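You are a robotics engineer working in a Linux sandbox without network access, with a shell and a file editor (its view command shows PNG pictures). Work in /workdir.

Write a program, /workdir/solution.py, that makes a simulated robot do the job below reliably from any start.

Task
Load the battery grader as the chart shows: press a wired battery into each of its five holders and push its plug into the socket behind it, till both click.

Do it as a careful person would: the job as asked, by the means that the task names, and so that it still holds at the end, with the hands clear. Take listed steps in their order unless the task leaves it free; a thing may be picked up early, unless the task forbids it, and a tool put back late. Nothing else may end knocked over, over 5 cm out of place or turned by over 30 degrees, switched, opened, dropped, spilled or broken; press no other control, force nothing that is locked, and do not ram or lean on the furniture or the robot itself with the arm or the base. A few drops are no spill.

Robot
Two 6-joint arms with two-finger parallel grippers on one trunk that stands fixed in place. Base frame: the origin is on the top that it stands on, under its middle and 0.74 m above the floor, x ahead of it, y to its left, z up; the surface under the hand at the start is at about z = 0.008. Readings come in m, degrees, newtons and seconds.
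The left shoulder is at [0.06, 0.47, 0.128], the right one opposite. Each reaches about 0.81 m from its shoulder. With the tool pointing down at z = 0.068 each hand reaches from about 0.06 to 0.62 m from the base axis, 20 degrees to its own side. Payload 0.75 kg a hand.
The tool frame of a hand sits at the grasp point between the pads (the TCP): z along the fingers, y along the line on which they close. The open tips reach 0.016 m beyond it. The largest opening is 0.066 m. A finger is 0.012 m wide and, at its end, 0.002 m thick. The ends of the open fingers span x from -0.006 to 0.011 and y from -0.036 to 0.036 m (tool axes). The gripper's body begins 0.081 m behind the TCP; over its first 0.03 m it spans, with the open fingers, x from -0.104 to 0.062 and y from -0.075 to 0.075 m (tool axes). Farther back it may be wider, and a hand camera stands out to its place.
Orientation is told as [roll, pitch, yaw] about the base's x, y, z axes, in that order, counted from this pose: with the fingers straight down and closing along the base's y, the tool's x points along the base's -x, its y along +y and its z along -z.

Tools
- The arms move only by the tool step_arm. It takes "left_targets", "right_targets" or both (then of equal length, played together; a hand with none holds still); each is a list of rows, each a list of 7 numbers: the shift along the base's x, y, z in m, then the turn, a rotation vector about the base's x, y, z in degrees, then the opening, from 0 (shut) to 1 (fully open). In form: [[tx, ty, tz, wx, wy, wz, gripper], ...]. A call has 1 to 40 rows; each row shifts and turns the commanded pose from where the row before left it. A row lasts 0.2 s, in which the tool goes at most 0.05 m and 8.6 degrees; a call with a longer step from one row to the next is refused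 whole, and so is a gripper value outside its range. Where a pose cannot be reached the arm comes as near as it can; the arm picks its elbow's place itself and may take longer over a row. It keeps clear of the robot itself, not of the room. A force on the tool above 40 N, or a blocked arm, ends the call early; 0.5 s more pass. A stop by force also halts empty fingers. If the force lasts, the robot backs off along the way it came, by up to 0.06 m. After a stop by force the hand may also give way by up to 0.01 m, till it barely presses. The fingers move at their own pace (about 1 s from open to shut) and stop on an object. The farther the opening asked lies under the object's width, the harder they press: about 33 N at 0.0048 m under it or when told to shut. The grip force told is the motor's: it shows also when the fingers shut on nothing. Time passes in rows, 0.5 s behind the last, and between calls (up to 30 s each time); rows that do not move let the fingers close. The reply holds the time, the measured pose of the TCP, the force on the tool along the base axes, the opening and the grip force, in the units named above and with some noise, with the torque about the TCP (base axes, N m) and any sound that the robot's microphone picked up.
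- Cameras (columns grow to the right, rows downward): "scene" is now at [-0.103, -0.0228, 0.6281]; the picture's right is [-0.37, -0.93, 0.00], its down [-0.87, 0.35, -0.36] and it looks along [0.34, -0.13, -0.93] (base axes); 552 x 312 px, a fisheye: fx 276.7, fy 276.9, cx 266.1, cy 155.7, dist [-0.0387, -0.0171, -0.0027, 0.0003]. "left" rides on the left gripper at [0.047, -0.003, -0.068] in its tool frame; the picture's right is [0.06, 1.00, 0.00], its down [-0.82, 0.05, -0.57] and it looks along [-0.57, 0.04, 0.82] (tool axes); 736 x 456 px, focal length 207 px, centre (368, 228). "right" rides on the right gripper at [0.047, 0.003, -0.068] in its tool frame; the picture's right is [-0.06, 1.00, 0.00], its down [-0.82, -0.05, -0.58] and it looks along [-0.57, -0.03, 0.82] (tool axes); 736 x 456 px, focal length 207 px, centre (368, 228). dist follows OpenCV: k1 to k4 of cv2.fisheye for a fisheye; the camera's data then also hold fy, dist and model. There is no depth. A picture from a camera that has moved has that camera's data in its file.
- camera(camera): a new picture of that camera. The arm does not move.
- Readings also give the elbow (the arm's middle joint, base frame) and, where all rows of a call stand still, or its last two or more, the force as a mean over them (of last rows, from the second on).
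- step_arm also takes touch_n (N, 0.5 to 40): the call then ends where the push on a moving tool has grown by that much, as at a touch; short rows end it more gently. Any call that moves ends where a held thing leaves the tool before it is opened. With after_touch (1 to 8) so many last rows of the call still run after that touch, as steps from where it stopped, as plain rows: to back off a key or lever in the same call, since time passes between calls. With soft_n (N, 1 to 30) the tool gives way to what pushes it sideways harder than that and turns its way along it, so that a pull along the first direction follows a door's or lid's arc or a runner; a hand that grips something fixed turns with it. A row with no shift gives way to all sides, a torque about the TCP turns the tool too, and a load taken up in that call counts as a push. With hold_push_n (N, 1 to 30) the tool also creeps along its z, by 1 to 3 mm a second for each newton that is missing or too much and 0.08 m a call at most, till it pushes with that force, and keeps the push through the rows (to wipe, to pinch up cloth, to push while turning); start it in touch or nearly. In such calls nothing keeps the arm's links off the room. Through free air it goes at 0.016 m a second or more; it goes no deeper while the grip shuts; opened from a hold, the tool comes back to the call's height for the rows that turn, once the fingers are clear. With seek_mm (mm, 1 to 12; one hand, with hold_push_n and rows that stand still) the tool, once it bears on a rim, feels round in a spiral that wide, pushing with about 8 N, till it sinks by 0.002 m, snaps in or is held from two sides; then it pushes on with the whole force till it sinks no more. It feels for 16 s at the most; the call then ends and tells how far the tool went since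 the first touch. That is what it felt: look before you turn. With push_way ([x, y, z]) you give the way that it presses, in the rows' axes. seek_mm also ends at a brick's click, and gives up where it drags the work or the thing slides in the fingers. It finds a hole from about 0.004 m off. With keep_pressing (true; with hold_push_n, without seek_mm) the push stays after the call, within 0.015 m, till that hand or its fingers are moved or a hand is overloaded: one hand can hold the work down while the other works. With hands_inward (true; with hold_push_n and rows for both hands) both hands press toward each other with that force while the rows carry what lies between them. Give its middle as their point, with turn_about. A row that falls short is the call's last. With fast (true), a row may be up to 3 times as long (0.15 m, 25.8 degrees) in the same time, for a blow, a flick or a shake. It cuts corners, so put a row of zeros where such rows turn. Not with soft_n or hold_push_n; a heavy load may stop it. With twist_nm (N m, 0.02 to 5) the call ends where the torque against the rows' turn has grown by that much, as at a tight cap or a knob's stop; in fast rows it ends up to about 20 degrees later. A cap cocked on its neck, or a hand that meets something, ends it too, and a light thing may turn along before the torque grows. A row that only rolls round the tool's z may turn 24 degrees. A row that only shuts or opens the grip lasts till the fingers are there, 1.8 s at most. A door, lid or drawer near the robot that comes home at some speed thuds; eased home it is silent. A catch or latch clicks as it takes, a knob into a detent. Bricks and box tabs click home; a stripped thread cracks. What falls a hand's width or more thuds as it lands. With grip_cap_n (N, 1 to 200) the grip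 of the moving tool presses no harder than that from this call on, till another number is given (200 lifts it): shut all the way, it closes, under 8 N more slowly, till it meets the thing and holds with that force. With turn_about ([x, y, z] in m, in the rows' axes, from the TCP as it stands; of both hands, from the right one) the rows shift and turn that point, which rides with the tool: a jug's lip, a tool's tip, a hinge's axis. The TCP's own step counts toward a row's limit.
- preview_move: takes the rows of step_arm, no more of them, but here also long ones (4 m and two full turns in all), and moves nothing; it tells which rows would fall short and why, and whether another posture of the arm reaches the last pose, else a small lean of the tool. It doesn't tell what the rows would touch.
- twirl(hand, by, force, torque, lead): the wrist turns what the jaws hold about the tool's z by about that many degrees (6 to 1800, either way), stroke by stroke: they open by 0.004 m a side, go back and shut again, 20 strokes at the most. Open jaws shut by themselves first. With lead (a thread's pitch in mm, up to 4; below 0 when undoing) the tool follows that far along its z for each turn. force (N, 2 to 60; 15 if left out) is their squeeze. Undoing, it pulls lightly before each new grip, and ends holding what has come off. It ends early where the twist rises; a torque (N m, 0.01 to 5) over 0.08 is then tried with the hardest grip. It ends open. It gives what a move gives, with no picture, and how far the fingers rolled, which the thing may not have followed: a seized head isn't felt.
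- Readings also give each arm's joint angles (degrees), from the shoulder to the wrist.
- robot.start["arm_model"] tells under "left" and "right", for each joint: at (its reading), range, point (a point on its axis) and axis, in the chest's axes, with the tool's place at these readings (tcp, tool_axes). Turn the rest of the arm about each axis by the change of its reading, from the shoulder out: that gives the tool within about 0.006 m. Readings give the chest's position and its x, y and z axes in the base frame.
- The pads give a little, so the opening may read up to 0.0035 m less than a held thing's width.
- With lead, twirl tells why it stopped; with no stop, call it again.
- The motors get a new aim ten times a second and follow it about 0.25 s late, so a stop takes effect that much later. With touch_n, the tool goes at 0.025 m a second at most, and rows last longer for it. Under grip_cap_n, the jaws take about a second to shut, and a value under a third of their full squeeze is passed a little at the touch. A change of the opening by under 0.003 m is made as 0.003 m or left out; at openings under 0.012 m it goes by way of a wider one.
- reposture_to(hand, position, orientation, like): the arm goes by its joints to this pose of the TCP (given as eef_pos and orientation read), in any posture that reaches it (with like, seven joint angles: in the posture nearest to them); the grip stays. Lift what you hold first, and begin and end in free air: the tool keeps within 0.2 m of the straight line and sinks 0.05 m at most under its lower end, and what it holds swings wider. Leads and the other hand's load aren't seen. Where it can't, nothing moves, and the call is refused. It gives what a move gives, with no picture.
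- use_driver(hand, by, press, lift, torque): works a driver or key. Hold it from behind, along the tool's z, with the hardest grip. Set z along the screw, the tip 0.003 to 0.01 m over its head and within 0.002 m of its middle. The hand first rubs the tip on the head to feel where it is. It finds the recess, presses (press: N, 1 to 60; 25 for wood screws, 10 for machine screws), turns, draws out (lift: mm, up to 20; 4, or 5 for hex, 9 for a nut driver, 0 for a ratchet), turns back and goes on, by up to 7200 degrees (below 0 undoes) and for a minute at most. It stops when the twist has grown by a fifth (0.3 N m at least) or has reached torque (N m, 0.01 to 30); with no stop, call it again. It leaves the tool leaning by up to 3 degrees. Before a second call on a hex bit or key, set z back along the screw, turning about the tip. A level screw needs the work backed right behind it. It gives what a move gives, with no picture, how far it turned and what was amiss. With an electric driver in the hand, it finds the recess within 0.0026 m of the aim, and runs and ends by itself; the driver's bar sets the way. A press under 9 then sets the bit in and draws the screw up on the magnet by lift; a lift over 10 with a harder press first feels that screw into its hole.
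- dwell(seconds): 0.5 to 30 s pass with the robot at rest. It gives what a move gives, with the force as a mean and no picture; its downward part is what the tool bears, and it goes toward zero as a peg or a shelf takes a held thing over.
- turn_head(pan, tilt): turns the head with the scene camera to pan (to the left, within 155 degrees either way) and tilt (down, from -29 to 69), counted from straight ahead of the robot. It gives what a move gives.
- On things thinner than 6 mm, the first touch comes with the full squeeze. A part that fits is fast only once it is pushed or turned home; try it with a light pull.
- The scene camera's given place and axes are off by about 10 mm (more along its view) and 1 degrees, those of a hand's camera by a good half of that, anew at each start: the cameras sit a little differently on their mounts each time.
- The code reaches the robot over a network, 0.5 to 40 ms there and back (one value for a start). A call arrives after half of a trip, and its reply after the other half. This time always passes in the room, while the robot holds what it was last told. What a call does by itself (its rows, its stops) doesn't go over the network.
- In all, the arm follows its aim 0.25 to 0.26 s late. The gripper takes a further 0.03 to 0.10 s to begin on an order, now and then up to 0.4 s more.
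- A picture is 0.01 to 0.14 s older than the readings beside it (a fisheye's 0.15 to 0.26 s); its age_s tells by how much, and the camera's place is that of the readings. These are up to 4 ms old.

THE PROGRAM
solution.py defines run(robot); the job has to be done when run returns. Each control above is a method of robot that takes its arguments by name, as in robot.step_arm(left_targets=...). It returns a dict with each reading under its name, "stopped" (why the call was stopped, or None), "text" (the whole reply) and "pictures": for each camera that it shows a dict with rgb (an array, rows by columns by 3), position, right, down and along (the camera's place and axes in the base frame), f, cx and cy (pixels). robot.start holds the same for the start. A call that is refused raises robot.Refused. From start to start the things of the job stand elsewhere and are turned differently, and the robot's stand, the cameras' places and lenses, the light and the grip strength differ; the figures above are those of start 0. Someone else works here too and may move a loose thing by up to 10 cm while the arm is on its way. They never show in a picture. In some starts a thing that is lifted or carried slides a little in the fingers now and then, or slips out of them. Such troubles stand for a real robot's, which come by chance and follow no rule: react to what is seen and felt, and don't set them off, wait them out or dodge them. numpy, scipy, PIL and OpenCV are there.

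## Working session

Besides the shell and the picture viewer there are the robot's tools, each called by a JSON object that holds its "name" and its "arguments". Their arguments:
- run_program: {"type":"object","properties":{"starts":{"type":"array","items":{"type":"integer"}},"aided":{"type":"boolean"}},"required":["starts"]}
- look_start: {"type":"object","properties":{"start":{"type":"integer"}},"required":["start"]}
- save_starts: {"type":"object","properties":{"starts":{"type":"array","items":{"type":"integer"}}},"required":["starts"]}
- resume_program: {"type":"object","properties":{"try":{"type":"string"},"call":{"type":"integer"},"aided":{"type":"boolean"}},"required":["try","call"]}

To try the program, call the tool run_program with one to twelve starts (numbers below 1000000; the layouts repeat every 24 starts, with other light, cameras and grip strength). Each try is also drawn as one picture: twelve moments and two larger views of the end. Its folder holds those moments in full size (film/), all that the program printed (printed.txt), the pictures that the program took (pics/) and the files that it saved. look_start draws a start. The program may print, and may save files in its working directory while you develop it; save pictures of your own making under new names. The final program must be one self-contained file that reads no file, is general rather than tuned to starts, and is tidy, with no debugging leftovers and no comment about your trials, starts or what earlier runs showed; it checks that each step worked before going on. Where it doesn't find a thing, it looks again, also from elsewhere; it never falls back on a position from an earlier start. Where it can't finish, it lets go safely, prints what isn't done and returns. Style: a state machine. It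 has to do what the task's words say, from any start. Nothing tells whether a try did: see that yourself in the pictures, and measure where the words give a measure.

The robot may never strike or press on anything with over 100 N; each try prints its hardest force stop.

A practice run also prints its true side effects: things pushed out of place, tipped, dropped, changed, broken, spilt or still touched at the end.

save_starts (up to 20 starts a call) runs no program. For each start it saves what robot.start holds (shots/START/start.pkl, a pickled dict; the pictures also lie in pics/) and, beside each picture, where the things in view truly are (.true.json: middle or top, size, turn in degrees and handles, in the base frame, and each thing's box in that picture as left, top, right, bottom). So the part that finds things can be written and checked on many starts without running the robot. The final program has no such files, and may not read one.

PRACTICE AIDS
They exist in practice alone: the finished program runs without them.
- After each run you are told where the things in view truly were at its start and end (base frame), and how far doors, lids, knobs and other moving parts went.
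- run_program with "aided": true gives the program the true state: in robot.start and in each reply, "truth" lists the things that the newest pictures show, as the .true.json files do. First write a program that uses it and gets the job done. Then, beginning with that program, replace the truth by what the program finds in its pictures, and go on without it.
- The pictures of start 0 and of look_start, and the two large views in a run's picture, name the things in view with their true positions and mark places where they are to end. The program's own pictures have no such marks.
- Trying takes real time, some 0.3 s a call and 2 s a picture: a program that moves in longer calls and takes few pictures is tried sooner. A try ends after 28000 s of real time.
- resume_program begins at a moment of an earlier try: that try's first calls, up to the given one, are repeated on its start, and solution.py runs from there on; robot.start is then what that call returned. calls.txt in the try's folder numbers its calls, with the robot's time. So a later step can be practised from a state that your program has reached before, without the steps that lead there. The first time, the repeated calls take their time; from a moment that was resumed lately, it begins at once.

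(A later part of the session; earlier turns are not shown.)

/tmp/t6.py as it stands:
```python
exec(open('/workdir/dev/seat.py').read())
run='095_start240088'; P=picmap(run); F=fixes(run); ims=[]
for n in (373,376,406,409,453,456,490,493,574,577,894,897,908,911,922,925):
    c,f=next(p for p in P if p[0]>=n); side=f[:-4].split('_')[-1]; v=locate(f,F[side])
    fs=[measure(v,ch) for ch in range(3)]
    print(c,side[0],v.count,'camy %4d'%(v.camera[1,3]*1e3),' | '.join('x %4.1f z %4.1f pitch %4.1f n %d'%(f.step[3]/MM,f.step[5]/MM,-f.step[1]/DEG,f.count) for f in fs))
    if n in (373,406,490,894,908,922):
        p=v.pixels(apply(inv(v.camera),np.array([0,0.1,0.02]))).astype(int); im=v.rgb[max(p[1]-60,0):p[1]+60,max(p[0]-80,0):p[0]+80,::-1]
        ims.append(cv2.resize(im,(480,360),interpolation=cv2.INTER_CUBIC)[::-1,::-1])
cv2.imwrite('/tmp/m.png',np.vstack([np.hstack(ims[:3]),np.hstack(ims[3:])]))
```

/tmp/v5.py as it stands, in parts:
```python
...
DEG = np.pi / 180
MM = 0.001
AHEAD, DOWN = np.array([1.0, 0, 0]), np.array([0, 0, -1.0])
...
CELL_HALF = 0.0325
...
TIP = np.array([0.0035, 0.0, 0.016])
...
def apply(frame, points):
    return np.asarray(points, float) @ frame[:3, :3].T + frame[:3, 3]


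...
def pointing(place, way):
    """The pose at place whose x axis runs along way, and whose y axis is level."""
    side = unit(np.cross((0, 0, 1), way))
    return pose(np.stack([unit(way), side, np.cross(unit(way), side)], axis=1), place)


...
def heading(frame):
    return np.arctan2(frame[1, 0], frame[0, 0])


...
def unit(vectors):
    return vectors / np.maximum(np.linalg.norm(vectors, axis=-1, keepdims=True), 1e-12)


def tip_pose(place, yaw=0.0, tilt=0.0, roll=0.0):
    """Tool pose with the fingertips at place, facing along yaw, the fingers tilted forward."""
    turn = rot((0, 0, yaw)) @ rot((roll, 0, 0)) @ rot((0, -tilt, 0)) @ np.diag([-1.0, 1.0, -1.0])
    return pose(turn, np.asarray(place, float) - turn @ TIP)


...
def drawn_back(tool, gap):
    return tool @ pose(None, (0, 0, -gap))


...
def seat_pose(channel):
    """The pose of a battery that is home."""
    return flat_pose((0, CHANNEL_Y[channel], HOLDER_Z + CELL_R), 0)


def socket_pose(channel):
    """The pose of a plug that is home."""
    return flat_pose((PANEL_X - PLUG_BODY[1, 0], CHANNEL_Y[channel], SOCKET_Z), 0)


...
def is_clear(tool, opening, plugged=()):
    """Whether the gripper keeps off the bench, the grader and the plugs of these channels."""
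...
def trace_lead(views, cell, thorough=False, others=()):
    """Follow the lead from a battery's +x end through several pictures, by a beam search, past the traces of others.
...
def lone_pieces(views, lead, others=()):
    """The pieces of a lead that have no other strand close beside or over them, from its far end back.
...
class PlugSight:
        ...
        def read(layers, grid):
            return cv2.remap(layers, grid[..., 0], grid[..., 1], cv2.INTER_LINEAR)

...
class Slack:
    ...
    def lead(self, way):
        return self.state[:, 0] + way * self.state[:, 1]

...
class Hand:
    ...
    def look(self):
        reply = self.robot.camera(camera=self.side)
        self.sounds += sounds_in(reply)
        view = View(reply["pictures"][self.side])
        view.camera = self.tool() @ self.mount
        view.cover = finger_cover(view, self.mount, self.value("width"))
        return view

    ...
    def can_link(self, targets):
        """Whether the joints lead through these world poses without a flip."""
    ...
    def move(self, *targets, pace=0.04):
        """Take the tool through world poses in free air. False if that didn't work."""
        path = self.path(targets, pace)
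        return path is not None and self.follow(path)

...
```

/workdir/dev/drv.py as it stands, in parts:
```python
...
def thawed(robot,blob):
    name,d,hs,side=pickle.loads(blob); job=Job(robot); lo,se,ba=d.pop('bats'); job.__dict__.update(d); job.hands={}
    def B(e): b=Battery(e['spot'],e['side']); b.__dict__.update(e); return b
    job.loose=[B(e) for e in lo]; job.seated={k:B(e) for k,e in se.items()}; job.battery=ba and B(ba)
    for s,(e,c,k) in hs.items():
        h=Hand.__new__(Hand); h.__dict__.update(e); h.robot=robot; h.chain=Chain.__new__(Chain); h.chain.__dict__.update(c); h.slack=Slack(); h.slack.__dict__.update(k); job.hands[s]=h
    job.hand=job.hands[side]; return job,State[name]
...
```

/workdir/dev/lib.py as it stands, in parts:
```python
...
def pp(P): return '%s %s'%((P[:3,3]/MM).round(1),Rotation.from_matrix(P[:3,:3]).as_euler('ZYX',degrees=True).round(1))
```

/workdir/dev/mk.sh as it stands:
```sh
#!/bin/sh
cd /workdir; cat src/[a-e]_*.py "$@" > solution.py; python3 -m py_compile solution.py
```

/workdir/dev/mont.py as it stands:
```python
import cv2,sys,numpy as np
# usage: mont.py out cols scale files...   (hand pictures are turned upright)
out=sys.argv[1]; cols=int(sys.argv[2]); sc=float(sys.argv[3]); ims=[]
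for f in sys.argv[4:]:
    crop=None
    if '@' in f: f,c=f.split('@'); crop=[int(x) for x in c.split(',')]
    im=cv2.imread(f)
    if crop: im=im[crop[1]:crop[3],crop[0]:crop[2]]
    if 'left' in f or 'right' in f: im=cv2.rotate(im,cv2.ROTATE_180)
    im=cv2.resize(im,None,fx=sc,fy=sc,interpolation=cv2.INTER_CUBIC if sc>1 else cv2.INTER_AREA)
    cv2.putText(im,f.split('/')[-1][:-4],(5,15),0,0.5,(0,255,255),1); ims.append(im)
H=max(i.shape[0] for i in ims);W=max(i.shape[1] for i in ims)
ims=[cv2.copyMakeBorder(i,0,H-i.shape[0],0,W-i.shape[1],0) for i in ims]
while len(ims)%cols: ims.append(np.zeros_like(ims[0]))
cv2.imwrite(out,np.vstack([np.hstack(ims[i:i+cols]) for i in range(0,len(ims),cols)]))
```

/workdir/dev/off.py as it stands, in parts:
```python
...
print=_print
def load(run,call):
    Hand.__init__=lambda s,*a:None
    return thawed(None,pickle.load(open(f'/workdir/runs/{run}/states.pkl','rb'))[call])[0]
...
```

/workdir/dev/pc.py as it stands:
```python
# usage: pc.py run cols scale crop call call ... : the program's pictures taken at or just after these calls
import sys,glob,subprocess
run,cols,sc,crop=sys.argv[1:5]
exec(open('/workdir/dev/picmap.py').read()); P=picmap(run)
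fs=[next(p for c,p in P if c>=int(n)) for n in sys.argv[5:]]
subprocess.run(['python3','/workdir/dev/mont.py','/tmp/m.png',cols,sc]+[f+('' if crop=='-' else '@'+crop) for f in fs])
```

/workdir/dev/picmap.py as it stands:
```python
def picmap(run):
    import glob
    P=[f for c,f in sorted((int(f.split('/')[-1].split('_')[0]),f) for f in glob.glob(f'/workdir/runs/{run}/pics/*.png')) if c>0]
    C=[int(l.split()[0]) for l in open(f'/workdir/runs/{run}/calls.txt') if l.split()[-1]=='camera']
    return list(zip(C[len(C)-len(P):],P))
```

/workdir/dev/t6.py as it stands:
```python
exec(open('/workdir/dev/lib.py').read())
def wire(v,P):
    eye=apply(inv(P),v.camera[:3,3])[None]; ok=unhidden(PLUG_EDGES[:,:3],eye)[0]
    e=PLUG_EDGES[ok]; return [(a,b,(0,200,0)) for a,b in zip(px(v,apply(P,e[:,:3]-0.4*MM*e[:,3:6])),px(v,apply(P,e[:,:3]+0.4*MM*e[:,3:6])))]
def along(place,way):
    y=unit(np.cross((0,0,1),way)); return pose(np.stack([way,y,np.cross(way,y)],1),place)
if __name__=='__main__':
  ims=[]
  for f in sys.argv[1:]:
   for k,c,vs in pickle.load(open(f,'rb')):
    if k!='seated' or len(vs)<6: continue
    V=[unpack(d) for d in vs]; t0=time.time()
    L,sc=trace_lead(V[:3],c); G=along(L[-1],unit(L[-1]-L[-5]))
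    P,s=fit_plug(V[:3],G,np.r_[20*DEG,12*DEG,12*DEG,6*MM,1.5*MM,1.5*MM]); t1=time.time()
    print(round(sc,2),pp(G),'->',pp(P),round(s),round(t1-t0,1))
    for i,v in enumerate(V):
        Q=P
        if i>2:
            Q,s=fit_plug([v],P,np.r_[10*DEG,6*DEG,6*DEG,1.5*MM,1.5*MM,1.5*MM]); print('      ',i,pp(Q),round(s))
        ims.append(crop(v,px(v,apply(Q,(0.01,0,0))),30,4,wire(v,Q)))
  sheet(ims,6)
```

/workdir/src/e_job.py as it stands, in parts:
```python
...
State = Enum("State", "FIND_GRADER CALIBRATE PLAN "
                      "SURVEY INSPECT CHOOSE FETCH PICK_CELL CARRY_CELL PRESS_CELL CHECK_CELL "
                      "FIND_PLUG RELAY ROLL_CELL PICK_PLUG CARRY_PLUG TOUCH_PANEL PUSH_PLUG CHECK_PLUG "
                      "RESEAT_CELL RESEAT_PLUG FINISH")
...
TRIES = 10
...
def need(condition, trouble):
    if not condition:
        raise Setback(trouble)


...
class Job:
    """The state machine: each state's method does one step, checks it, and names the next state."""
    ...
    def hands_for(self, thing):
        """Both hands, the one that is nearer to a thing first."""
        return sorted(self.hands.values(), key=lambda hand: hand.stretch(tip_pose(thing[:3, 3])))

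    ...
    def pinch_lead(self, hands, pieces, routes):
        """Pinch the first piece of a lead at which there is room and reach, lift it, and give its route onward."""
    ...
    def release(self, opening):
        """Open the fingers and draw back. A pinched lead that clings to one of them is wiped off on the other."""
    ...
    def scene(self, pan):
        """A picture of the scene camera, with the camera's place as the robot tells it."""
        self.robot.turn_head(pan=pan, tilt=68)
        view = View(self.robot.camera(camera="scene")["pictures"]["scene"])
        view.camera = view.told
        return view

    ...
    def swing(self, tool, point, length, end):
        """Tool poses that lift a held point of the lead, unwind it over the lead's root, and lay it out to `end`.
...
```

```bash
cd /workdir; cat src/a_head.py; grep -n "def is_clear" -A28 src/*.py | cut -c1-170
```

```text
"""Load the battery grader: a battery into each holder, its plug into the socket behind.

Lengths are in metres and angles in radians unless a name says otherwise. "World" is the
grader's frame: its origin lies on the bench under the middle holder, x points to the sockets.
"""
import re
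from collections import Counter
from contextlib import suppress
from enum import Enum
from itertools import product

import cv2
import numpy as np
from scipy import ndimage
from scipy.spatial.transform import Rotation

DEG = np.pi / 180
MM = 0.001
AHEAD, DOWN = np.array([1.0, 0, 0]), np.array([0, 0, -1.0])
GRID = np.indices((5, 5, 5)).reshape(3, -1).T - 2.0

# The grader.
CHANNEL_Y = 0.066 * np.arange(2, -3, -1)
GRADER_X, GRADER_HALF_Y = (-0.057, 0.205), 0.179
PLATE_Z = 0.008
HOLDER_HALF = (0.0378, 0.0138)
HOLDER_Z = 0.011
PANEL_X = 0.1247
SOCKET_Z = 0.0335
TOP_Z = 0.059
MARK_HALF = (0.01365, 0.0101)
HOLE_HALF = (0.0048, 0.0029)

# A wired battery. The x axes of battery and plug point away from the battery's free end.
CELL_HALF = 0.0325
CELL_R = 0.009
LEAD_LENGTH = 0.144
PLUG_BODY = np.array([(0, -6, -4), (17, 6, 4)]) * MM
PLUG_NOSE = np.array([(17, -4.3, -2.4), (24, 4.3, 2.4)]) * MM
NOSE_TIP = PLUG_NOSE[1] * (1, 0, 0)
ROOT_CORNER = np.array([0, 2.5, 0.5]) * MM

# The gripper, in the tool frame: the middle of the fingers' end edges, their largest opening,
# sections through a finger (z, least and greatest x, thickness), and corners of the body.
TIP = np.array([0.0035, 0.0, 0.016])
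FULL_OPENING = 0.066
FINGER_SECTIONS = np.array([(16, -1.4, 8.5, 2), (-50, -27, 27, 29), (-81, -20, 20, 28)]) * MM
BODY_CORNERS = np.array([(30, 80, -78), (-30, 80, -78), (30, 80, -110),
                         (62, 15, -58), (-104, 25, -85), (-104, 25, -130)]) * MM


# ---------------------------------------------------------------------------- geometry

def rot(vector):
    """Rotation matrix of a rotation vector."""
    return cv2.Rodrigues(np.asarray(vector, float))[0]


def rotvec(matrix):
    return Rotation.from_matrix(matrix[:3, :3]).as_rotvec()


def pose(turn=None, place=(0, 0, 0)):
    out = np.eye(4)
    if turn is not None:
        out[:3, :3] = turn
    out[:3, 3] = place
    return out


def inv(frame):
    return pose(frame[:3, :3].T, -frame[:3, :3].T @ frame[:3, 3])


def apply(frame, points):
    return np.asarray(points, float) @ frame[:3, :3].T + frame[:3, 3]


def shifted(frame, x=0.0, y=0.0, z=0.0):
    return pose(frame[:3, :3], frame[:3, 3] + (x, y, z))


def nudged(frame, step):
    """The frame turned about its origin by step[:3] and shifted by step[3:], in outer axes."""
    return pose(rot(step[:3]) @ frame[:3, :3], frame[:3, 3] + step[3:])


def between(start, end):
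    """The step that nudges start into end."""
    return np.r_[rotvec(end[:3, :3] @ start[:3, :3].T), end[:3, 3] - start[:3, 3]]


def flat_pose(place, yaw):
    return pose(rot((0, 0, yaw)), place)


def pointing(place, way):
    """The pose at place whose x axis runs along way, and whose y axis is level."""
    side = unit(np.cross((0, 0, 1), way))
    return pose(np.stack([unit(way), side, np.cross(unit(way), side)], axis=1), place)


def pitched(frame, angle):
    """The frame with its x axis raised by that angle."""
    return frame @ pose(rot((0, -angle, 0)))


def rolled(frame, angle):
    return frame @ pose(rot((angle, 0, 0)))


def reversed_pose(frame):
    return frame @ flat_pose((0, 0, 0), np.pi)


def twist(plug):
    """How far a plug is rolled from lying flat, either side up."""
    return wrap(2 * np.arctan2(plug[2, 1], plug[2, 2])) / 2


def heading(frame):
    return np.arctan2(frame[1, 0], frame[0, 0])


def wrap(angle):
    return (angle + np.pi) % (2 * np.pi) - np.pi


def unit(vectors):
    return vectors / np.maximum(np.linalg.norm(vectors, axis=-1, keepdims=True), 1e-12)


def tip_pose(place, yaw=0.0, tilt=0.0, roll=0.0):
    """Tool pose with the fingertips at place, facing along yaw, the fingers tilted forward."""
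    turn = rot((0, 0, yaw)) @ rot((roll, 0, 0)) @ rot((0, -tilt, 0)) @ np.diag([-1.0, 1.0, -1.0])
    return pose(turn, np.asarray(place, float) - turn @ TIP)


def tool_angles(tool):
    """Yaw, tilt and roll of a tool pose, as tip_pose takes them."""
    yaw, roll, pitch = Rotation.from_matrix(tool[:3, :3] * (-1, 1, -1)).as_euler("ZXY")
    return np.array([yaw, -pitch, roll])


def drawn_back(tool, gap):
    return tool @ pose(None, (0, 0, -gap))


def distance(a, b):
    """How far apart two poses are, seen from above."""
    return np.linalg.norm(a[:2, 3] - b[:2, 3])


def gaps_between(points, others):
    """How far each of the points is from the nearest of the others."""
    return np.linalg.norm(points[:, None] - others, axis=2).min(axis=1)


def seat_pose(channel):
    """The pose of a battery that is home."""
    return flat_pose((0, CHANNEL_Y[channel], HOLDER_Z + CELL_R), 0)


def socket_pose(channel):
    """The pose of a plug that is home."""
    return flat_pose((PANEL_X - PLUG_BODY[1, 0], CHANNEL_Y[channel], SOCKET_Z), 0)


def ground(points, margin=0.0):
    """The height of the bench or of the loaded grader under world points, its parts grown by a margin."""
    x, y = points[..., 0], np.abs(points[..., 1])
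    grader = (x > GRADER_X[0] - margin) & (x < GRADER_X[1] + margin) & (y < GRADER_HALF_Y + margin)
    off_channel = np.abs(y[..., None] - CHANNEL_Y).min(axis=-1)
    holder = (np.abs(x) < HOLDER_HALF[0] + margin) & (off_channel < HOLDER_HALF[1] + margin)
    return grader * np.select([x > PANEL_X - margin, holder], [TOP_Z, HOLDER_Z + 2 * CELL_R], PLATE_Z)


def sinking(points):
    """How deep the lowest of some points of a thing lies in the bench or the grader."""
    return np.maximum(np.max(ground(points, -5 * MM) - points[..., 2], axis=-1), 0)


def is_clear(tool, opening, plugged=()):
    """Whether the gripper keeps off the bench, the grader and the plugs of these channels."""
    rings = np.array([[(x, opening / 2 + y, z) for x in (low, high) for y in (0, thick)]
                      for z, low, high, thick in FINGER_SECTIONS])
    parts = np.vstack(rings[:2]), np.vstack(rings[1:]), BODY_CORNERS
    half = np.vstack([np.linspace(*part[np.array(np.triu_indices(len(part), 1))], 16).reshape(-1, 3) for part in parts])
    points = apply(tool, np.vstack([half, half * (1, -1, 1)]))
    offsets = (apply(inv(socket_pose(channel)), points) - (0.007, 0, -0.01) for channel in plugged)
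    on_plug = any(np.all(np.abs(offset) < (0.012, 0.008, 0.016), axis=1).any() for offset in offsets)
    return not on_plug and bool(np.all(points[:, 2] > ground(points, 2.5 * MM) - 0.6 * MM))
src/a_head.py:183:def is_clear(tool, opening, plugged=()):
src/a_head.py-184-    """Whether the gripper keeps off the bench, the grader and the plugs of these channels."""
src/a_head.py-185-    rings = np.array([[(x, opening / 2 + y, z) for x in (low, high) for y in (0, thick)]
src/a_head.py-186-                      for z, low, high, thick in FINGER_SECTIONS])
src/a_head.py-187-    parts = np.vstack(rings[:2]), np.vstack(rings[1:]), BODY_CORNERS
src/a_head.py-188-    half = np.vstack([np.linspace(*part[np.array(np.triu_indices(len(part), 1))], 16).reshape(-1, 3) for part in parts])
src/a_head.py-189-    points = apply(tool, np.vstack([half, half * (1, -1, 1)]))
src/a_head.py-190-    offsets = (apply(inv(socket_pose(channel)), points) - (0.007, 0, -0.01) for channel in plugged)
src/a_head.py-191-    on_plug = any(np.all(np.abs(offset) < (0.012, 0.008, 0.016), axis=1).any() for offset in offsets)
src/a_head.py-192-    return not on_plug and bool(np.all(points[:, 2] > ground(points, 2.5 * MM) - 0.6 * MM))
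```

```bash
cd /workdir; cat dev/off.py; cat > /tmp/t1.py <<'E'
exec(open('/workdir/dev/off.py').read())
S=pickle.load(open('/workdir/runs/100_start480012/states.pkl','rb'))
class R: Refused=Exception; n=0
job,state=thawed(R(),S[37]); import builtins; print=builtins.print
print(state,pp(job.plug)); print((job.lead[::2]/MM).round().astype(int).tolist())
hand=job.hands['right']; print(hand.chain.limits/DEG)
plug=job.plug
for x in (0.009,0.014):
  piece=pointing(apply(plug,(x,0,0)),plug[:3,0])
  for yaw in (0,25,-25):
   for roll in (0,25,-25,40,-40):
    out=''
    for tilt in (-40,-25,-12,0,20,35):
        t=tip_pose(piece[:3,3],heading(piece)+yaw*DEG,tilt*DEG,roll*DEG); t=drawn_back(t,-0.003)
        c=is_clear(t,0.02) and is_clear(drawn_back(t,0.02),0.02)
        out+=' '+('C' if c else '.')+''.join('lr'[i] if h.can_link([t]) else '.' for i,h in enumerate(job.hands.values()))
    print(x,yaw,roll,out)
E
python3 /tmp/t1.py
```

```text
# offline: load(run,call) gives a thawed job without a robot
import glob,os
os.chdir('/tmp')
exec(''.join(open(f).read() for f in sorted(glob.glob('/workdir/src/[a-e]_*.py'))+['/workdir/dev/x_dev.py','/workdir/dev/drv.py']))
print=_print
def load(run,call):
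    Hand.__init__=lambda s,*a:None
    return thawed(None,pickle.load(open(f'/workdir/runs/{run}/states.pkl','rb'))[call])[0]
def why(h,ts):
    out=[]
    for t in ts:
        j=h.joints_for(t); out.append('S%.2f'%h.stretch(t) if h.stretch(t)>=0.965 else 'none' if j is None else 'j5=%d'%(j[4]/DEG) if j[4]<15*DEG else 'ok')
    return out
import json; exec(open('/workdir/dev/picmap.py').read())
exec('def crop'+open('/workdir/dev/lib.py').read().split('def crop')[1]); exec('def wire'+open('/workdir/dev/t6.py').read().split('def wire')[1].split('def along')[0])
def views_at(run,n0,n1):
    S=pickle.load(open(f'/workdir/runs/{run}/states.pkl','rb')); Hand.__init__=lambda s,*a:None
    job=thawed(None,S[min(k for k in S if k>n0)])[0]; out=[]
    for c,f in picmap(run):
        if n0<c<=n1 and 'scene' not in f:
            h=job.hands[f[:-4].split('_')[-1]]; v=picview(f)
            m0=inv(h.chain.tool)@picview(f'/workdir/runs/{run}/pics/000_{h.side}.png').told
            j=h.chain.solve(v.told@inv(m0)); cam=h.stand@h.chain.forward(j+h.zeros)[0]@h.trim@h.mount
            fit=Fit(v,grader_outline,cam,np.eye(4),np.r_[[1*DEG]*3,[3*MM]*3],(10,6,3,2),cam[:3,3])
            v.camera=inv(fit.pose)@cam if fit.count>=25 else cam; v.cover=finger_cover(v,h.mount,0.0655); v.n=c; v.count=fit.count; out.append(v)
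    return out
def polyline(v,L,col=(0,255,0)):
    p=px(v,L); return [(a,(a+b)/2,col) for a,b in zip(p,p[1:])]Traceback (most recent call last):
  File "/tmp/t1.py", line 4, in <module>
    job,state=thawed(R(),S[37]); import builtins; print=builtins.print
              ~~~~~~^^^^^^^^^^^
  File "<string>", line 2169, in thawed
  File "<string>", line 1373, in __init__
  File "<string>", line 889, in __init__
AttributeError: 'R' object has no attribute 'start'
```

```bash
cd /workdir; sed -i "s/^job,state=thawed.*/job=load('100_start480012',37); state=0/" /tmp/t1.py; python3 /tmp/t1.py
```

```text
0 [ 112.5 -117.    17.6] [-126.5   13.   -59.2]
[[32, -134, 17], [38, -130, 21], [41, -124, 26], [45, -121, 32], [52, -121, 37], [58, -122, 41], [66, -123, 44], [73, -124, 47], [80, -124, 50], [88, -122, 52], [95, -119, 55], [102, -117, 56], [109, -113, 57], [115, -110, 52], [117, -108, 45], [118, -107, 37], [118, -108, 29], [118, -110, 21]]
[[-175.  175.]
 [-104.   70.]
 [   2.  178.]
 [-175.  175.]
 [-105.  126.]
 [-175.  175.]]
0.009 0 0  ... ..r ... ... ... ...
0.009 0 25  ... ... ... ... ... ...
0.009 0 -25  ..r ..r ..r ..r ..r ...
0.009 0 40  ..r ..r ..r ..r .l. .l.
0.009 0 -40  ..r ..r ..r ..r ... ...
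0.009 25 0  ..r ..r ..r ..r ..r ...
0.009 25 25  ... ... ... C.. ... ...
0.009 25 -25  ..r ..r ..r ..r ... ...
0.009 25 40  ... ... ... ... ... .l.
0.009 25 -40  ..r ..r ..r ..r ... ...
0.009 -25 0  C.. C.. ... ... ... ...
0.009 -25 25  ..r ..r ..r ..r ..r ...
0.009 -25 -25  ... ..r ... ... ... ...
0.009 -25 40  ..r ..r ..r ..r ... ...
0.009 -25 -40  ..r ..r ..r ..r ..r ...
0.014 0 0  C.. ..r ... ... ... ...
0.014 0 25  ... ... ... ... ... ...
0.014 0 -25  ..r ..r ..r ..r ..r ...
0.014 0 40  ..r ..r ..r ..r .l. .l.
0.014 0 -40  ..r ..r ..r ..r ... ...
0.014 25 0  ..r ..r ..r ..r ..r ...
0.014 25 25  ... ... ... ... ... ...
0.014 25 -25  ..r ..r ..r ..r ... ...
0.014 25 40  ... ... ... ... ... .l.
0.014 25 -40  ..r ..r ..r ..r ... ...
0.014 -25 0  C.. C.. ... ... ... ...
0.014 -25 25  ..r ..r ..r ..r ..r ...
0.014 -25 -25  ... ..r ... ... ... ...
0.014 -25 40  ..r ..r ..r ..r ... ...
0.014 -25 -40  ..r ..r ..r ..r ..r ...
```

```bash
cd /workdir; ls dev; cat dev/res*.* | head -40; cat dev/sub.py
```

```text
base.py
chk21.pkl
drv.py
dshow.py
dv.py
e1.py
e10.py
e11.py
e12.py
e2.py
e3.py
e4.py
e5.py
e6.py
e7.py
e8.py
e9.py
emb.py
endres.py
ends.py
exp_belongs.py
exp_calib.py
final.py
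fit0.py
fit1.py
fit2.py
fit3.py
geo.py
lg.sh
lib.py
midres.py
mk.sh
mkheld.py
mkplug.py
mont.py
mv.py
odd.py
off.py
p1.py
p2.py
pc.py
picmap.py
pv.py
res.py
sc.sh
screen.pkl
screen.py
seat.py
seq.py
sim_settle.py
sub.py
t1.py
t10.py
t11.py
t12.py
t13.py
t2.py
t3.py
t4.py
t5.py
t6.py
t7.py
t8.py
t9.py
v1.py
v2.py
v3.py
v4.py
v5.py
v6.py
x_common.py
x_dev.py
import pickle,zlib,base64,sys
b=pickle.load(open(f'/workdir/runs/{sys.argv[1]}/states.pkl','rb'))[int(sys.argv[2])]
open('/tmp/res.py','w').write('RESUME=(%d,%r)\n'%(int(sys.argv[2]),base64.b64encode(zlib.compress(b)).decode()))
def sub(p,*pairs):
    s=open(p).read()
    for a,b in pairs:
        if isinstance(a,tuple):
            i=s.index(a[0]); j=s.index(a[1],i); s=s[:i]+b+s[j:]
        else:
            assert s.count(a)==1,(p,a,s.count(a)); s=s.replace(a,b)
    open(p,'w').write(s)
```

```bash
cd /workdir; python3 dev/res.py 100_start480012 37; cat > /tmp/e1.py <<'E'
def relay(self):
    root = apply(seat_pose(self.channel), CELL_HALF * AHEAD)
    self.failures["in a row", self.goal] = 0
    first=self.failures["relay", self.channel]==0; self.failures["relay", self.channel]+=1
    def routes(tool, length):
        if first:
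            for tilt in (45,30,15):
                yield self.swing(tool, TIP - (0, 0, 0.005), length, tip_pose(root + 0.88 * length * unit(np.array([0.1, 0, 1])), 0, tilt * DEG))
        for height, tilt in product((0.048, 0.06), (20, 0, 35)):
            place = root + 0.91 * length * unit(np.array([0.11, 0, height]))
            yield self.swing(tool, TIP - (0, 0, 0.005), length, tip_pose(place, 0, tilt * DEG))
    fixed = [trace_lead(self.views, seat_pose(other))[0][0] for other in self.plugged]
    pieces = lone_pieces(self.views, self.lead, fixed)
    route = self.pinch_lead(self.hands_for(socket_pose(self.channel)), pieces, routes)
    need(self.hand.move(*route[:-1], pace=0.012) and self.hand.move(route[-1], pace=0.008), "the lead is caught")
    self.hand.look(); self.scene(-10)
    self.failures[self.goal] += 1
    self.release(0.024)
    return State.CHECK_CELL if self.failures[self.goal] < TRIES else State.PLAN
Job.relay=relay
def STOP(job,state): return state in (State.PLAN,State.CHECK_CELL) and (job.failures[4]>=3 or 4 in job.plugged)
E
sh dev/mk.sh dev/x_dev.py dev/drv.py /tmp/res.py /tmp/e1.py; sed -n 578,586p runs/100_start480012/calls.txt
```

```text
578 698.6 s step_arm
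579 698.6 s camera
580 698.6 s preview_move
581 700.0 s step_arm
582 700.0 s camera
583 707.4 s preview_move
584 709.3 s step_arm
585 710.2 s step_arm
586 710.2 s camera
```

{"name": "resume_program", "arguments": {"try": "100_start480012", "call": 582, "aided": true}}

```text
start 480012: the program crashed; ended at 700 s after 0 calls; force stops 0; side effects: none; picture: runs/101_start480012/film.png
truly, at the start (base frame, m): red battery lead middle [0.242, 0.384, 0.003]; wired battery middle [0.15, 0.343, 0.009], turned -70.0 degrees; white lead plug middle [0.319, 0.404, 0.004], turned -70.0 degrees; red battery lead middle [0.366, 0.316, 0.003]; wired battery middle [0.266, 0.325, 0.009], turned -90.0 degrees; white lead plug middle [0.446, 0.325, 0.004], turned -90.0 degrees; red battery lead middle [0.417, 0.21, 0.003]; wired battery middle [0.318, 0.196, 0.009], turned -86.0 degrees; white lead plug middle [0.497, 0.207, 0.004], turned -86.0 degrees; red battery lead middle [0.286, -0.234, 0.004]; wired battery middle [0.274, -0.221, 0.01], turned 45.0 degrees; white lead plug middle [0.356, -0.257, 0.004], turned -63.0 degrees; red battery lead middle [0.294, -0.392, 0.003]; wired battery middle [0.205, -0.438, 0.009], turned -68.0 degrees; white lead plug middle [0.371, -0.371, 0.004], turned -68.0 degrees; loading chart middle [0.66, -0.033, 0.133], turned -90.0 degrees
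truly, at the end (base frame, m): red battery lead middle [0.424, 0.108, 0.039]; wired battery middle [0.331, 0.102, 0.021], turned -90.0 degrees; red battery lead middle [0.424, 0.025, 0.042]; wired battery middle [0.331, 0.036, 0.021], turned -90.0 degrees; white lead plug middle [0.492, 0.03, 0.083], turned -95.0 degrees; red battery lead middle [0.424, -0.018, 0.042]; wired battery middle [0.331, -0.03, 0.021], turned -90.0 degrees; red battery lead middle [0.411, -0.149, 0.04]; wired battery middle [0.33, -0.162, 0.021], turned 89.0 degrees; white lead plug middle [0.435, -0.157, 0.017], turned 0.0 degrees; red battery lead middle [0.422, -0.083, 0.039]; wired battery middle [0.33, -0.096, 0.021], turned -90.0 degrees; white lead plug middle [0.485, -0.09, 0.084], turned -91.0 degrees; loading chart middle [0.66, -0.033, 0.133], turned -90.0 degrees
seated [0, 1, 2, 3, 4] plugged set() MB 84
Traceback (most recent call last):
  File "solution.py", line 2186, in run
    state=job.step(state)
  File "solution.py", line 2104, in step
    return getattr(self, state.name.lower())()
           ~~~~~~~~~~~~~~~~~~~~~~~~~~~~~~~~~^^
  File "solution.py", line 2206, in relay
    pieces = lone_pieces(self.views, self.lead, fixed)
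  File "solution.py", line 588, in lone_pieces
    layers = [lead_odds(view) for view in views]
                                          ^^^^^
TypeError: 'NoneType' object is not iterable
```

```bash
cd /workdir; python3 dev/res.py 100_start480012 27; sh dev/mk.sh dev/x_dev.py dev/drv.py /tmp/res.py /tmp/e1.py
```

```text
(no output)
```

{"name": "resume_program", "arguments": {"try": "100_start480012", "call": 572, "aided": true}}

```text
start 480012: the program ran to its end; ended at 826 s after 117 calls; force stops 0; side effects: none; picture: runs/102_start480012/film.png
truly, at the start (base frame, m): red battery lead middle [0.242, 0.384, 0.003]; wired battery middle [0.15, 0.343, 0.009], turned -70.0 degrees; white lead plug middle [0.319, 0.404, 0.004], turned -70.0 degrees; red battery lead middle [0.366, 0.316, 0.003]; wired battery middle [0.266, 0.325, 0.009], turned -90.0 degrees; white lead plug middle [0.446, 0.325, 0.004], turned -90.0 degrees; red battery lead middle [0.417, 0.21, 0.003]; wired battery middle [0.318, 0.196, 0.009], turned -86.0 degrees; white lead plug middle [0.497, 0.207, 0.004], turned -86.0 degrees; red battery lead middle [0.286, -0.234, 0.004]; wired battery middle [0.274, -0.221, 0.01], turned 45.0 degrees; white lead plug middle [0.356, -0.257, 0.004], turned -63.0 degrees; red battery lead middle [0.294, -0.392, 0.003]; wired battery middle [0.205, -0.438, 0.009], turned -68.0 degrees; white lead plug middle [0.371, -0.371, 0.004], turned -68.0 degrees; loading chart middle [0.66, -0.033, 0.133], turned -90.0 degrees
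truly, at the end (base frame, m): red battery lead middle [0.424, 0.108, 0.039]; wired battery middle [0.331, 0.102, 0.021], turned -90.0 degrees; white lead plug middle [0.486, 0.103, 0.086], turned -100.0 degrees; red battery lead middle [0.424, 0.025, 0.042]; wired battery middle [0.331, 0.036, 0.021], turned -90.0 degrees; white lead plug middle [0.492, 0.03, 0.083], turned -95.0 degrees; red battery lead middle [0.424, -0.018, 0.042]; wired battery middle [0.331, -0.03, 0.021], turned -90.0 degrees; white lead plug middle [0.492, -0.02, 0.083], turned -84.0 degrees; red battery lead middle [0.41, -0.158, 0.04]; wired battery middle [0.33, -0.162, 0.021], turned 90.0 degrees; white lead plug middle [0.431, -0.168, 0.017], turned -29.0 degrees; red battery lead middle [0.422, -0.083, 0.039]; wired battery middle [0.33, -0.096, 0.021], turned -90.0 degrees; loading chart middle [0.66, -0.033, 0.133], turned -90.0 degrees
seated [0, 1, 2, 3, 4] plugged set() MB 260
```

```bash
cd /workdir; cat runs/102_start480012/log.txt | cut -c1-200; ls runs/102_start480012/pics/*.png | xargs -n1 basename | tr '\n' ' '; python3 dev/mont.py /tmp/m.png 3 0.8 $(ls runs/102_start480012/pics/*.png | sed -n '4,12p')
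```

```text
FIND_PLUG 27 right 4
    lead 3 0.4 0 [ 0.122  0.02  -0.008]
    plug 3 [ 121.6 -112.2   17.9] [-91.   -7.5  19.6] -7
    lead 6 0.42 0 [ 0.114  0.019 -0.   ]
    plug 6 [ 110.9 -117.7   19.8] [-124.2   15.1  -60.2] 138
PICK_PLUG 46 right 4
RELAY 46 right 4
    pinch 0.096 [ 108.5 -113.3   56.7] [26.1 20.3  0. ] [26.  5.  0.] [-0. 45.  0.]
    clings [0. 0.]
CHECK_CELL 66 right 4
    seat 4 [ 0.5 -0.1] [(47, np.float64(-0.093), [-0.0, -0.2]), (44, np.float64(0.104), [0.6, -0.3])]
FIND_PLUG 72 right 4
    lead 3 0.37 0 [0.1   0.006 0.005]
    plug 3 [  96.8 -128.3   25. ] [-142.6   15.7  -63.7] 92
PICK_PLUG 82 right 4
RELAY 82 right 4
    pinch 0.099 [ 101.4 -123.1   67.4] [22.5 29.5  0. ] [ 22. -15.   0.] [-0. 20.  0.]
    clings [0. 0.]
CHECK_CELL 101 right 4
    seat 4 [ 0.5 -0. ] [(48, np.float64(-0.098), [0.1, -0.1]), (41, np.float64(0.105), [0.5, -0.3])]
FIND_PLUG 108 right 4
    lead 3 0.38 0 [ 0.115 -0.002 -0.005]
    plug 3 [ 112.9 -132.2   24.3] [-143.5   28.4   11.1] 20
    lead 6 0.39 0 [ 0.11  -0.004 -0.002]
    plug 6 [ 107.1 -136.2   16.9] [-150.6   11.   -54. ] 126
PICK_PLUG 127 right 4
RELAY 127 right 4
    pinch 0.096 [ 105.2 -129.9   58.4] [12.1  5.9  0. ] [12. -6.  0.] [-0. 20.  0.]
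    clings [0. 0.]
CHECK_CELL 144 right 4
623_right.png 627_right.png 630_right.png 633_right.png 637_right.png 640_right.png 643_right.png 648_right.png 657_right.png 659_scene.png 663_right.png 666_right.png 669_right.png 673_right.png 676_right.png 679_right.png 683_right.png 692_right.png 694_scene.png 698_right.png 702_right.png 705_right.png 709_right.png 712_right.png 715_right.png 718_right.png 721_right.png 724_right.png 728_right.png 736_right.png 738_scene.png 742_right.png 
```

View /tmp/m.png

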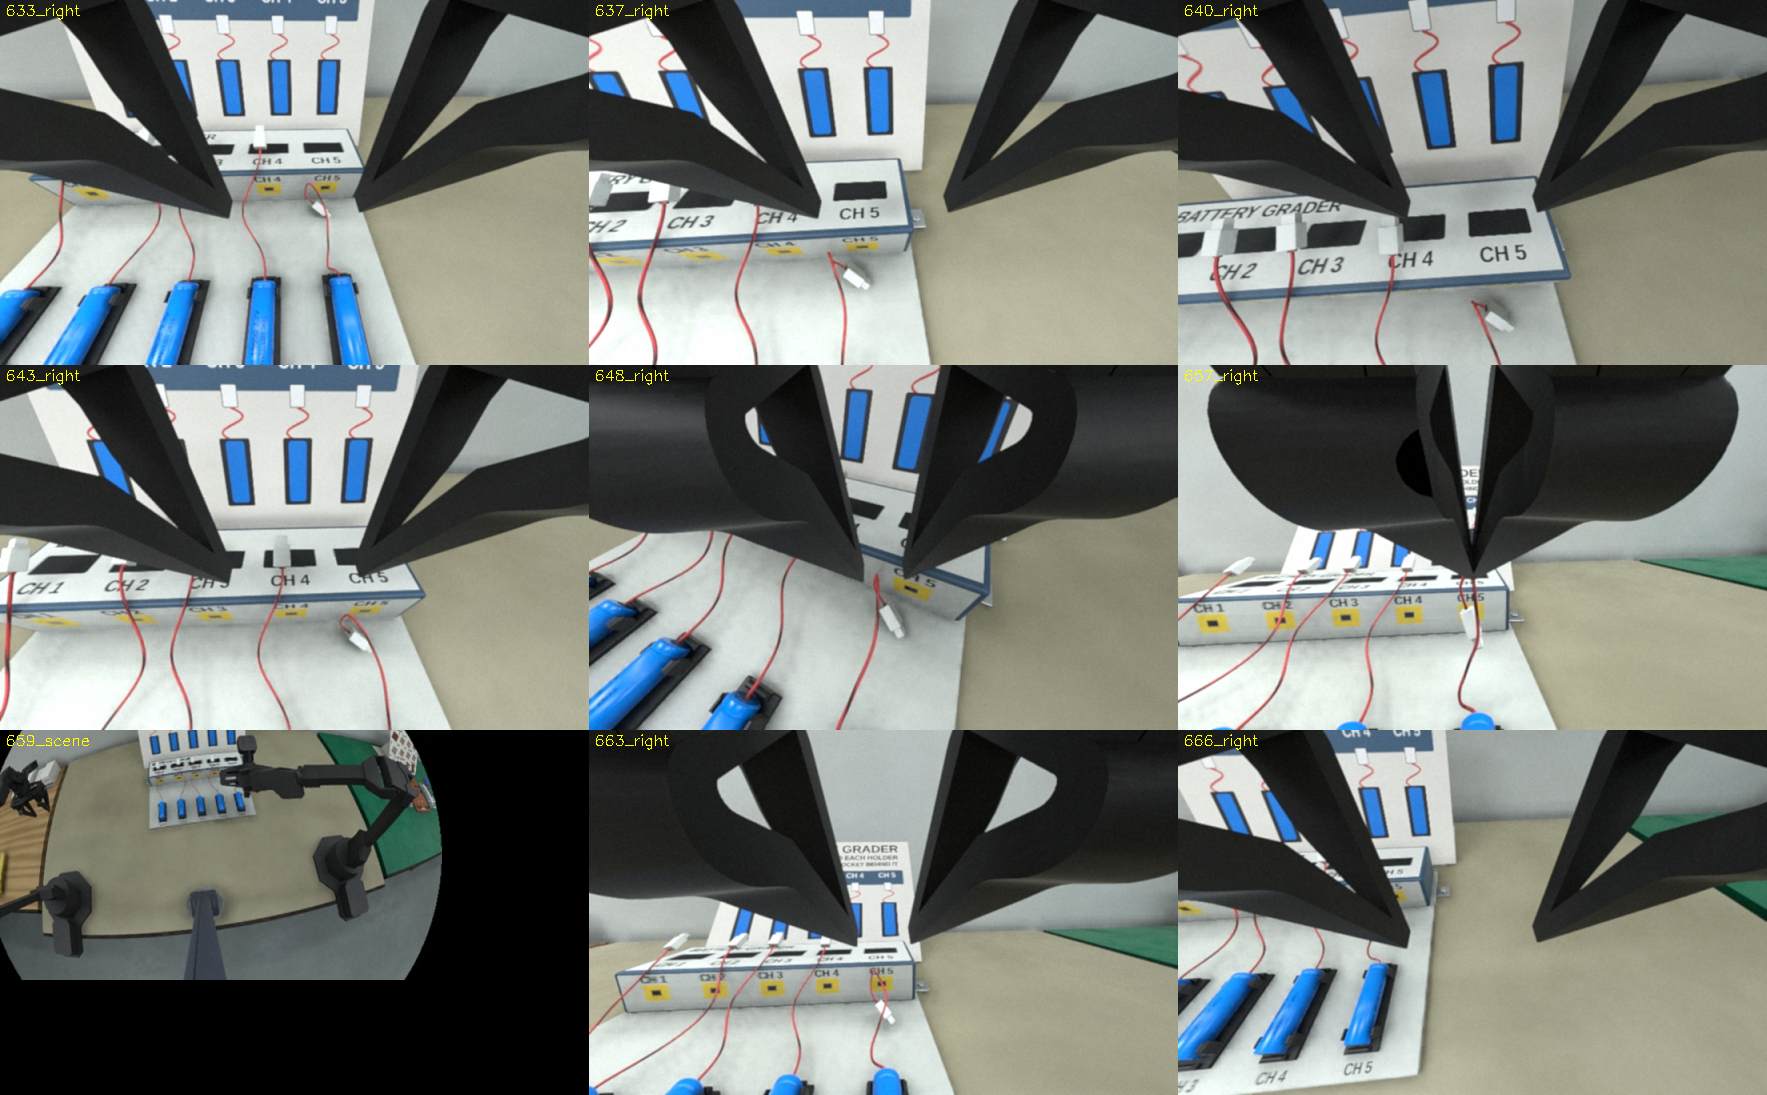

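```bash
cd /workdir; python3 dev/pc.py 098_start480012 3 0.8 - 62 80 276 286 291 294 300 303 306 && echo ok
```

```text
ok
```

View /tmp/m.png

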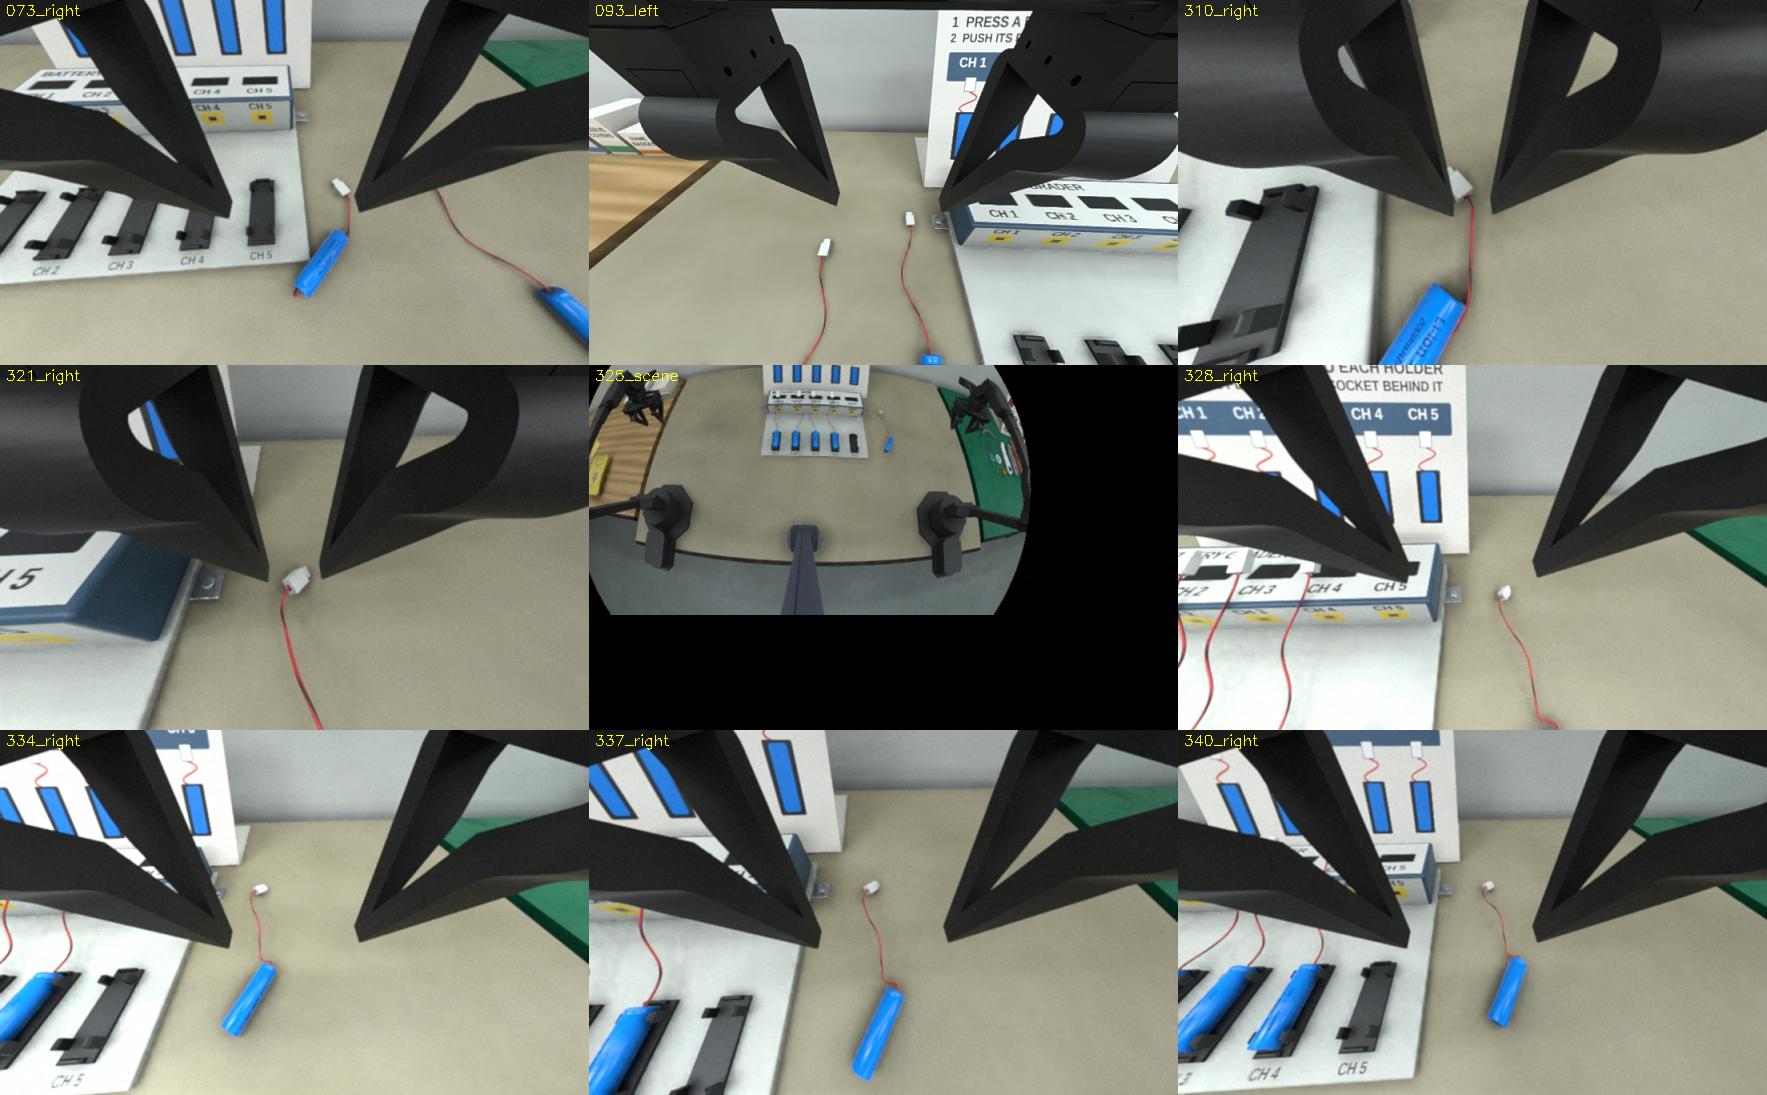

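```bash
cd /workdir; python3 dev/pc.py 098_start480012 2 1.2 - 313 315 323 325 351 356 && echo ok
```

```text
ok
```

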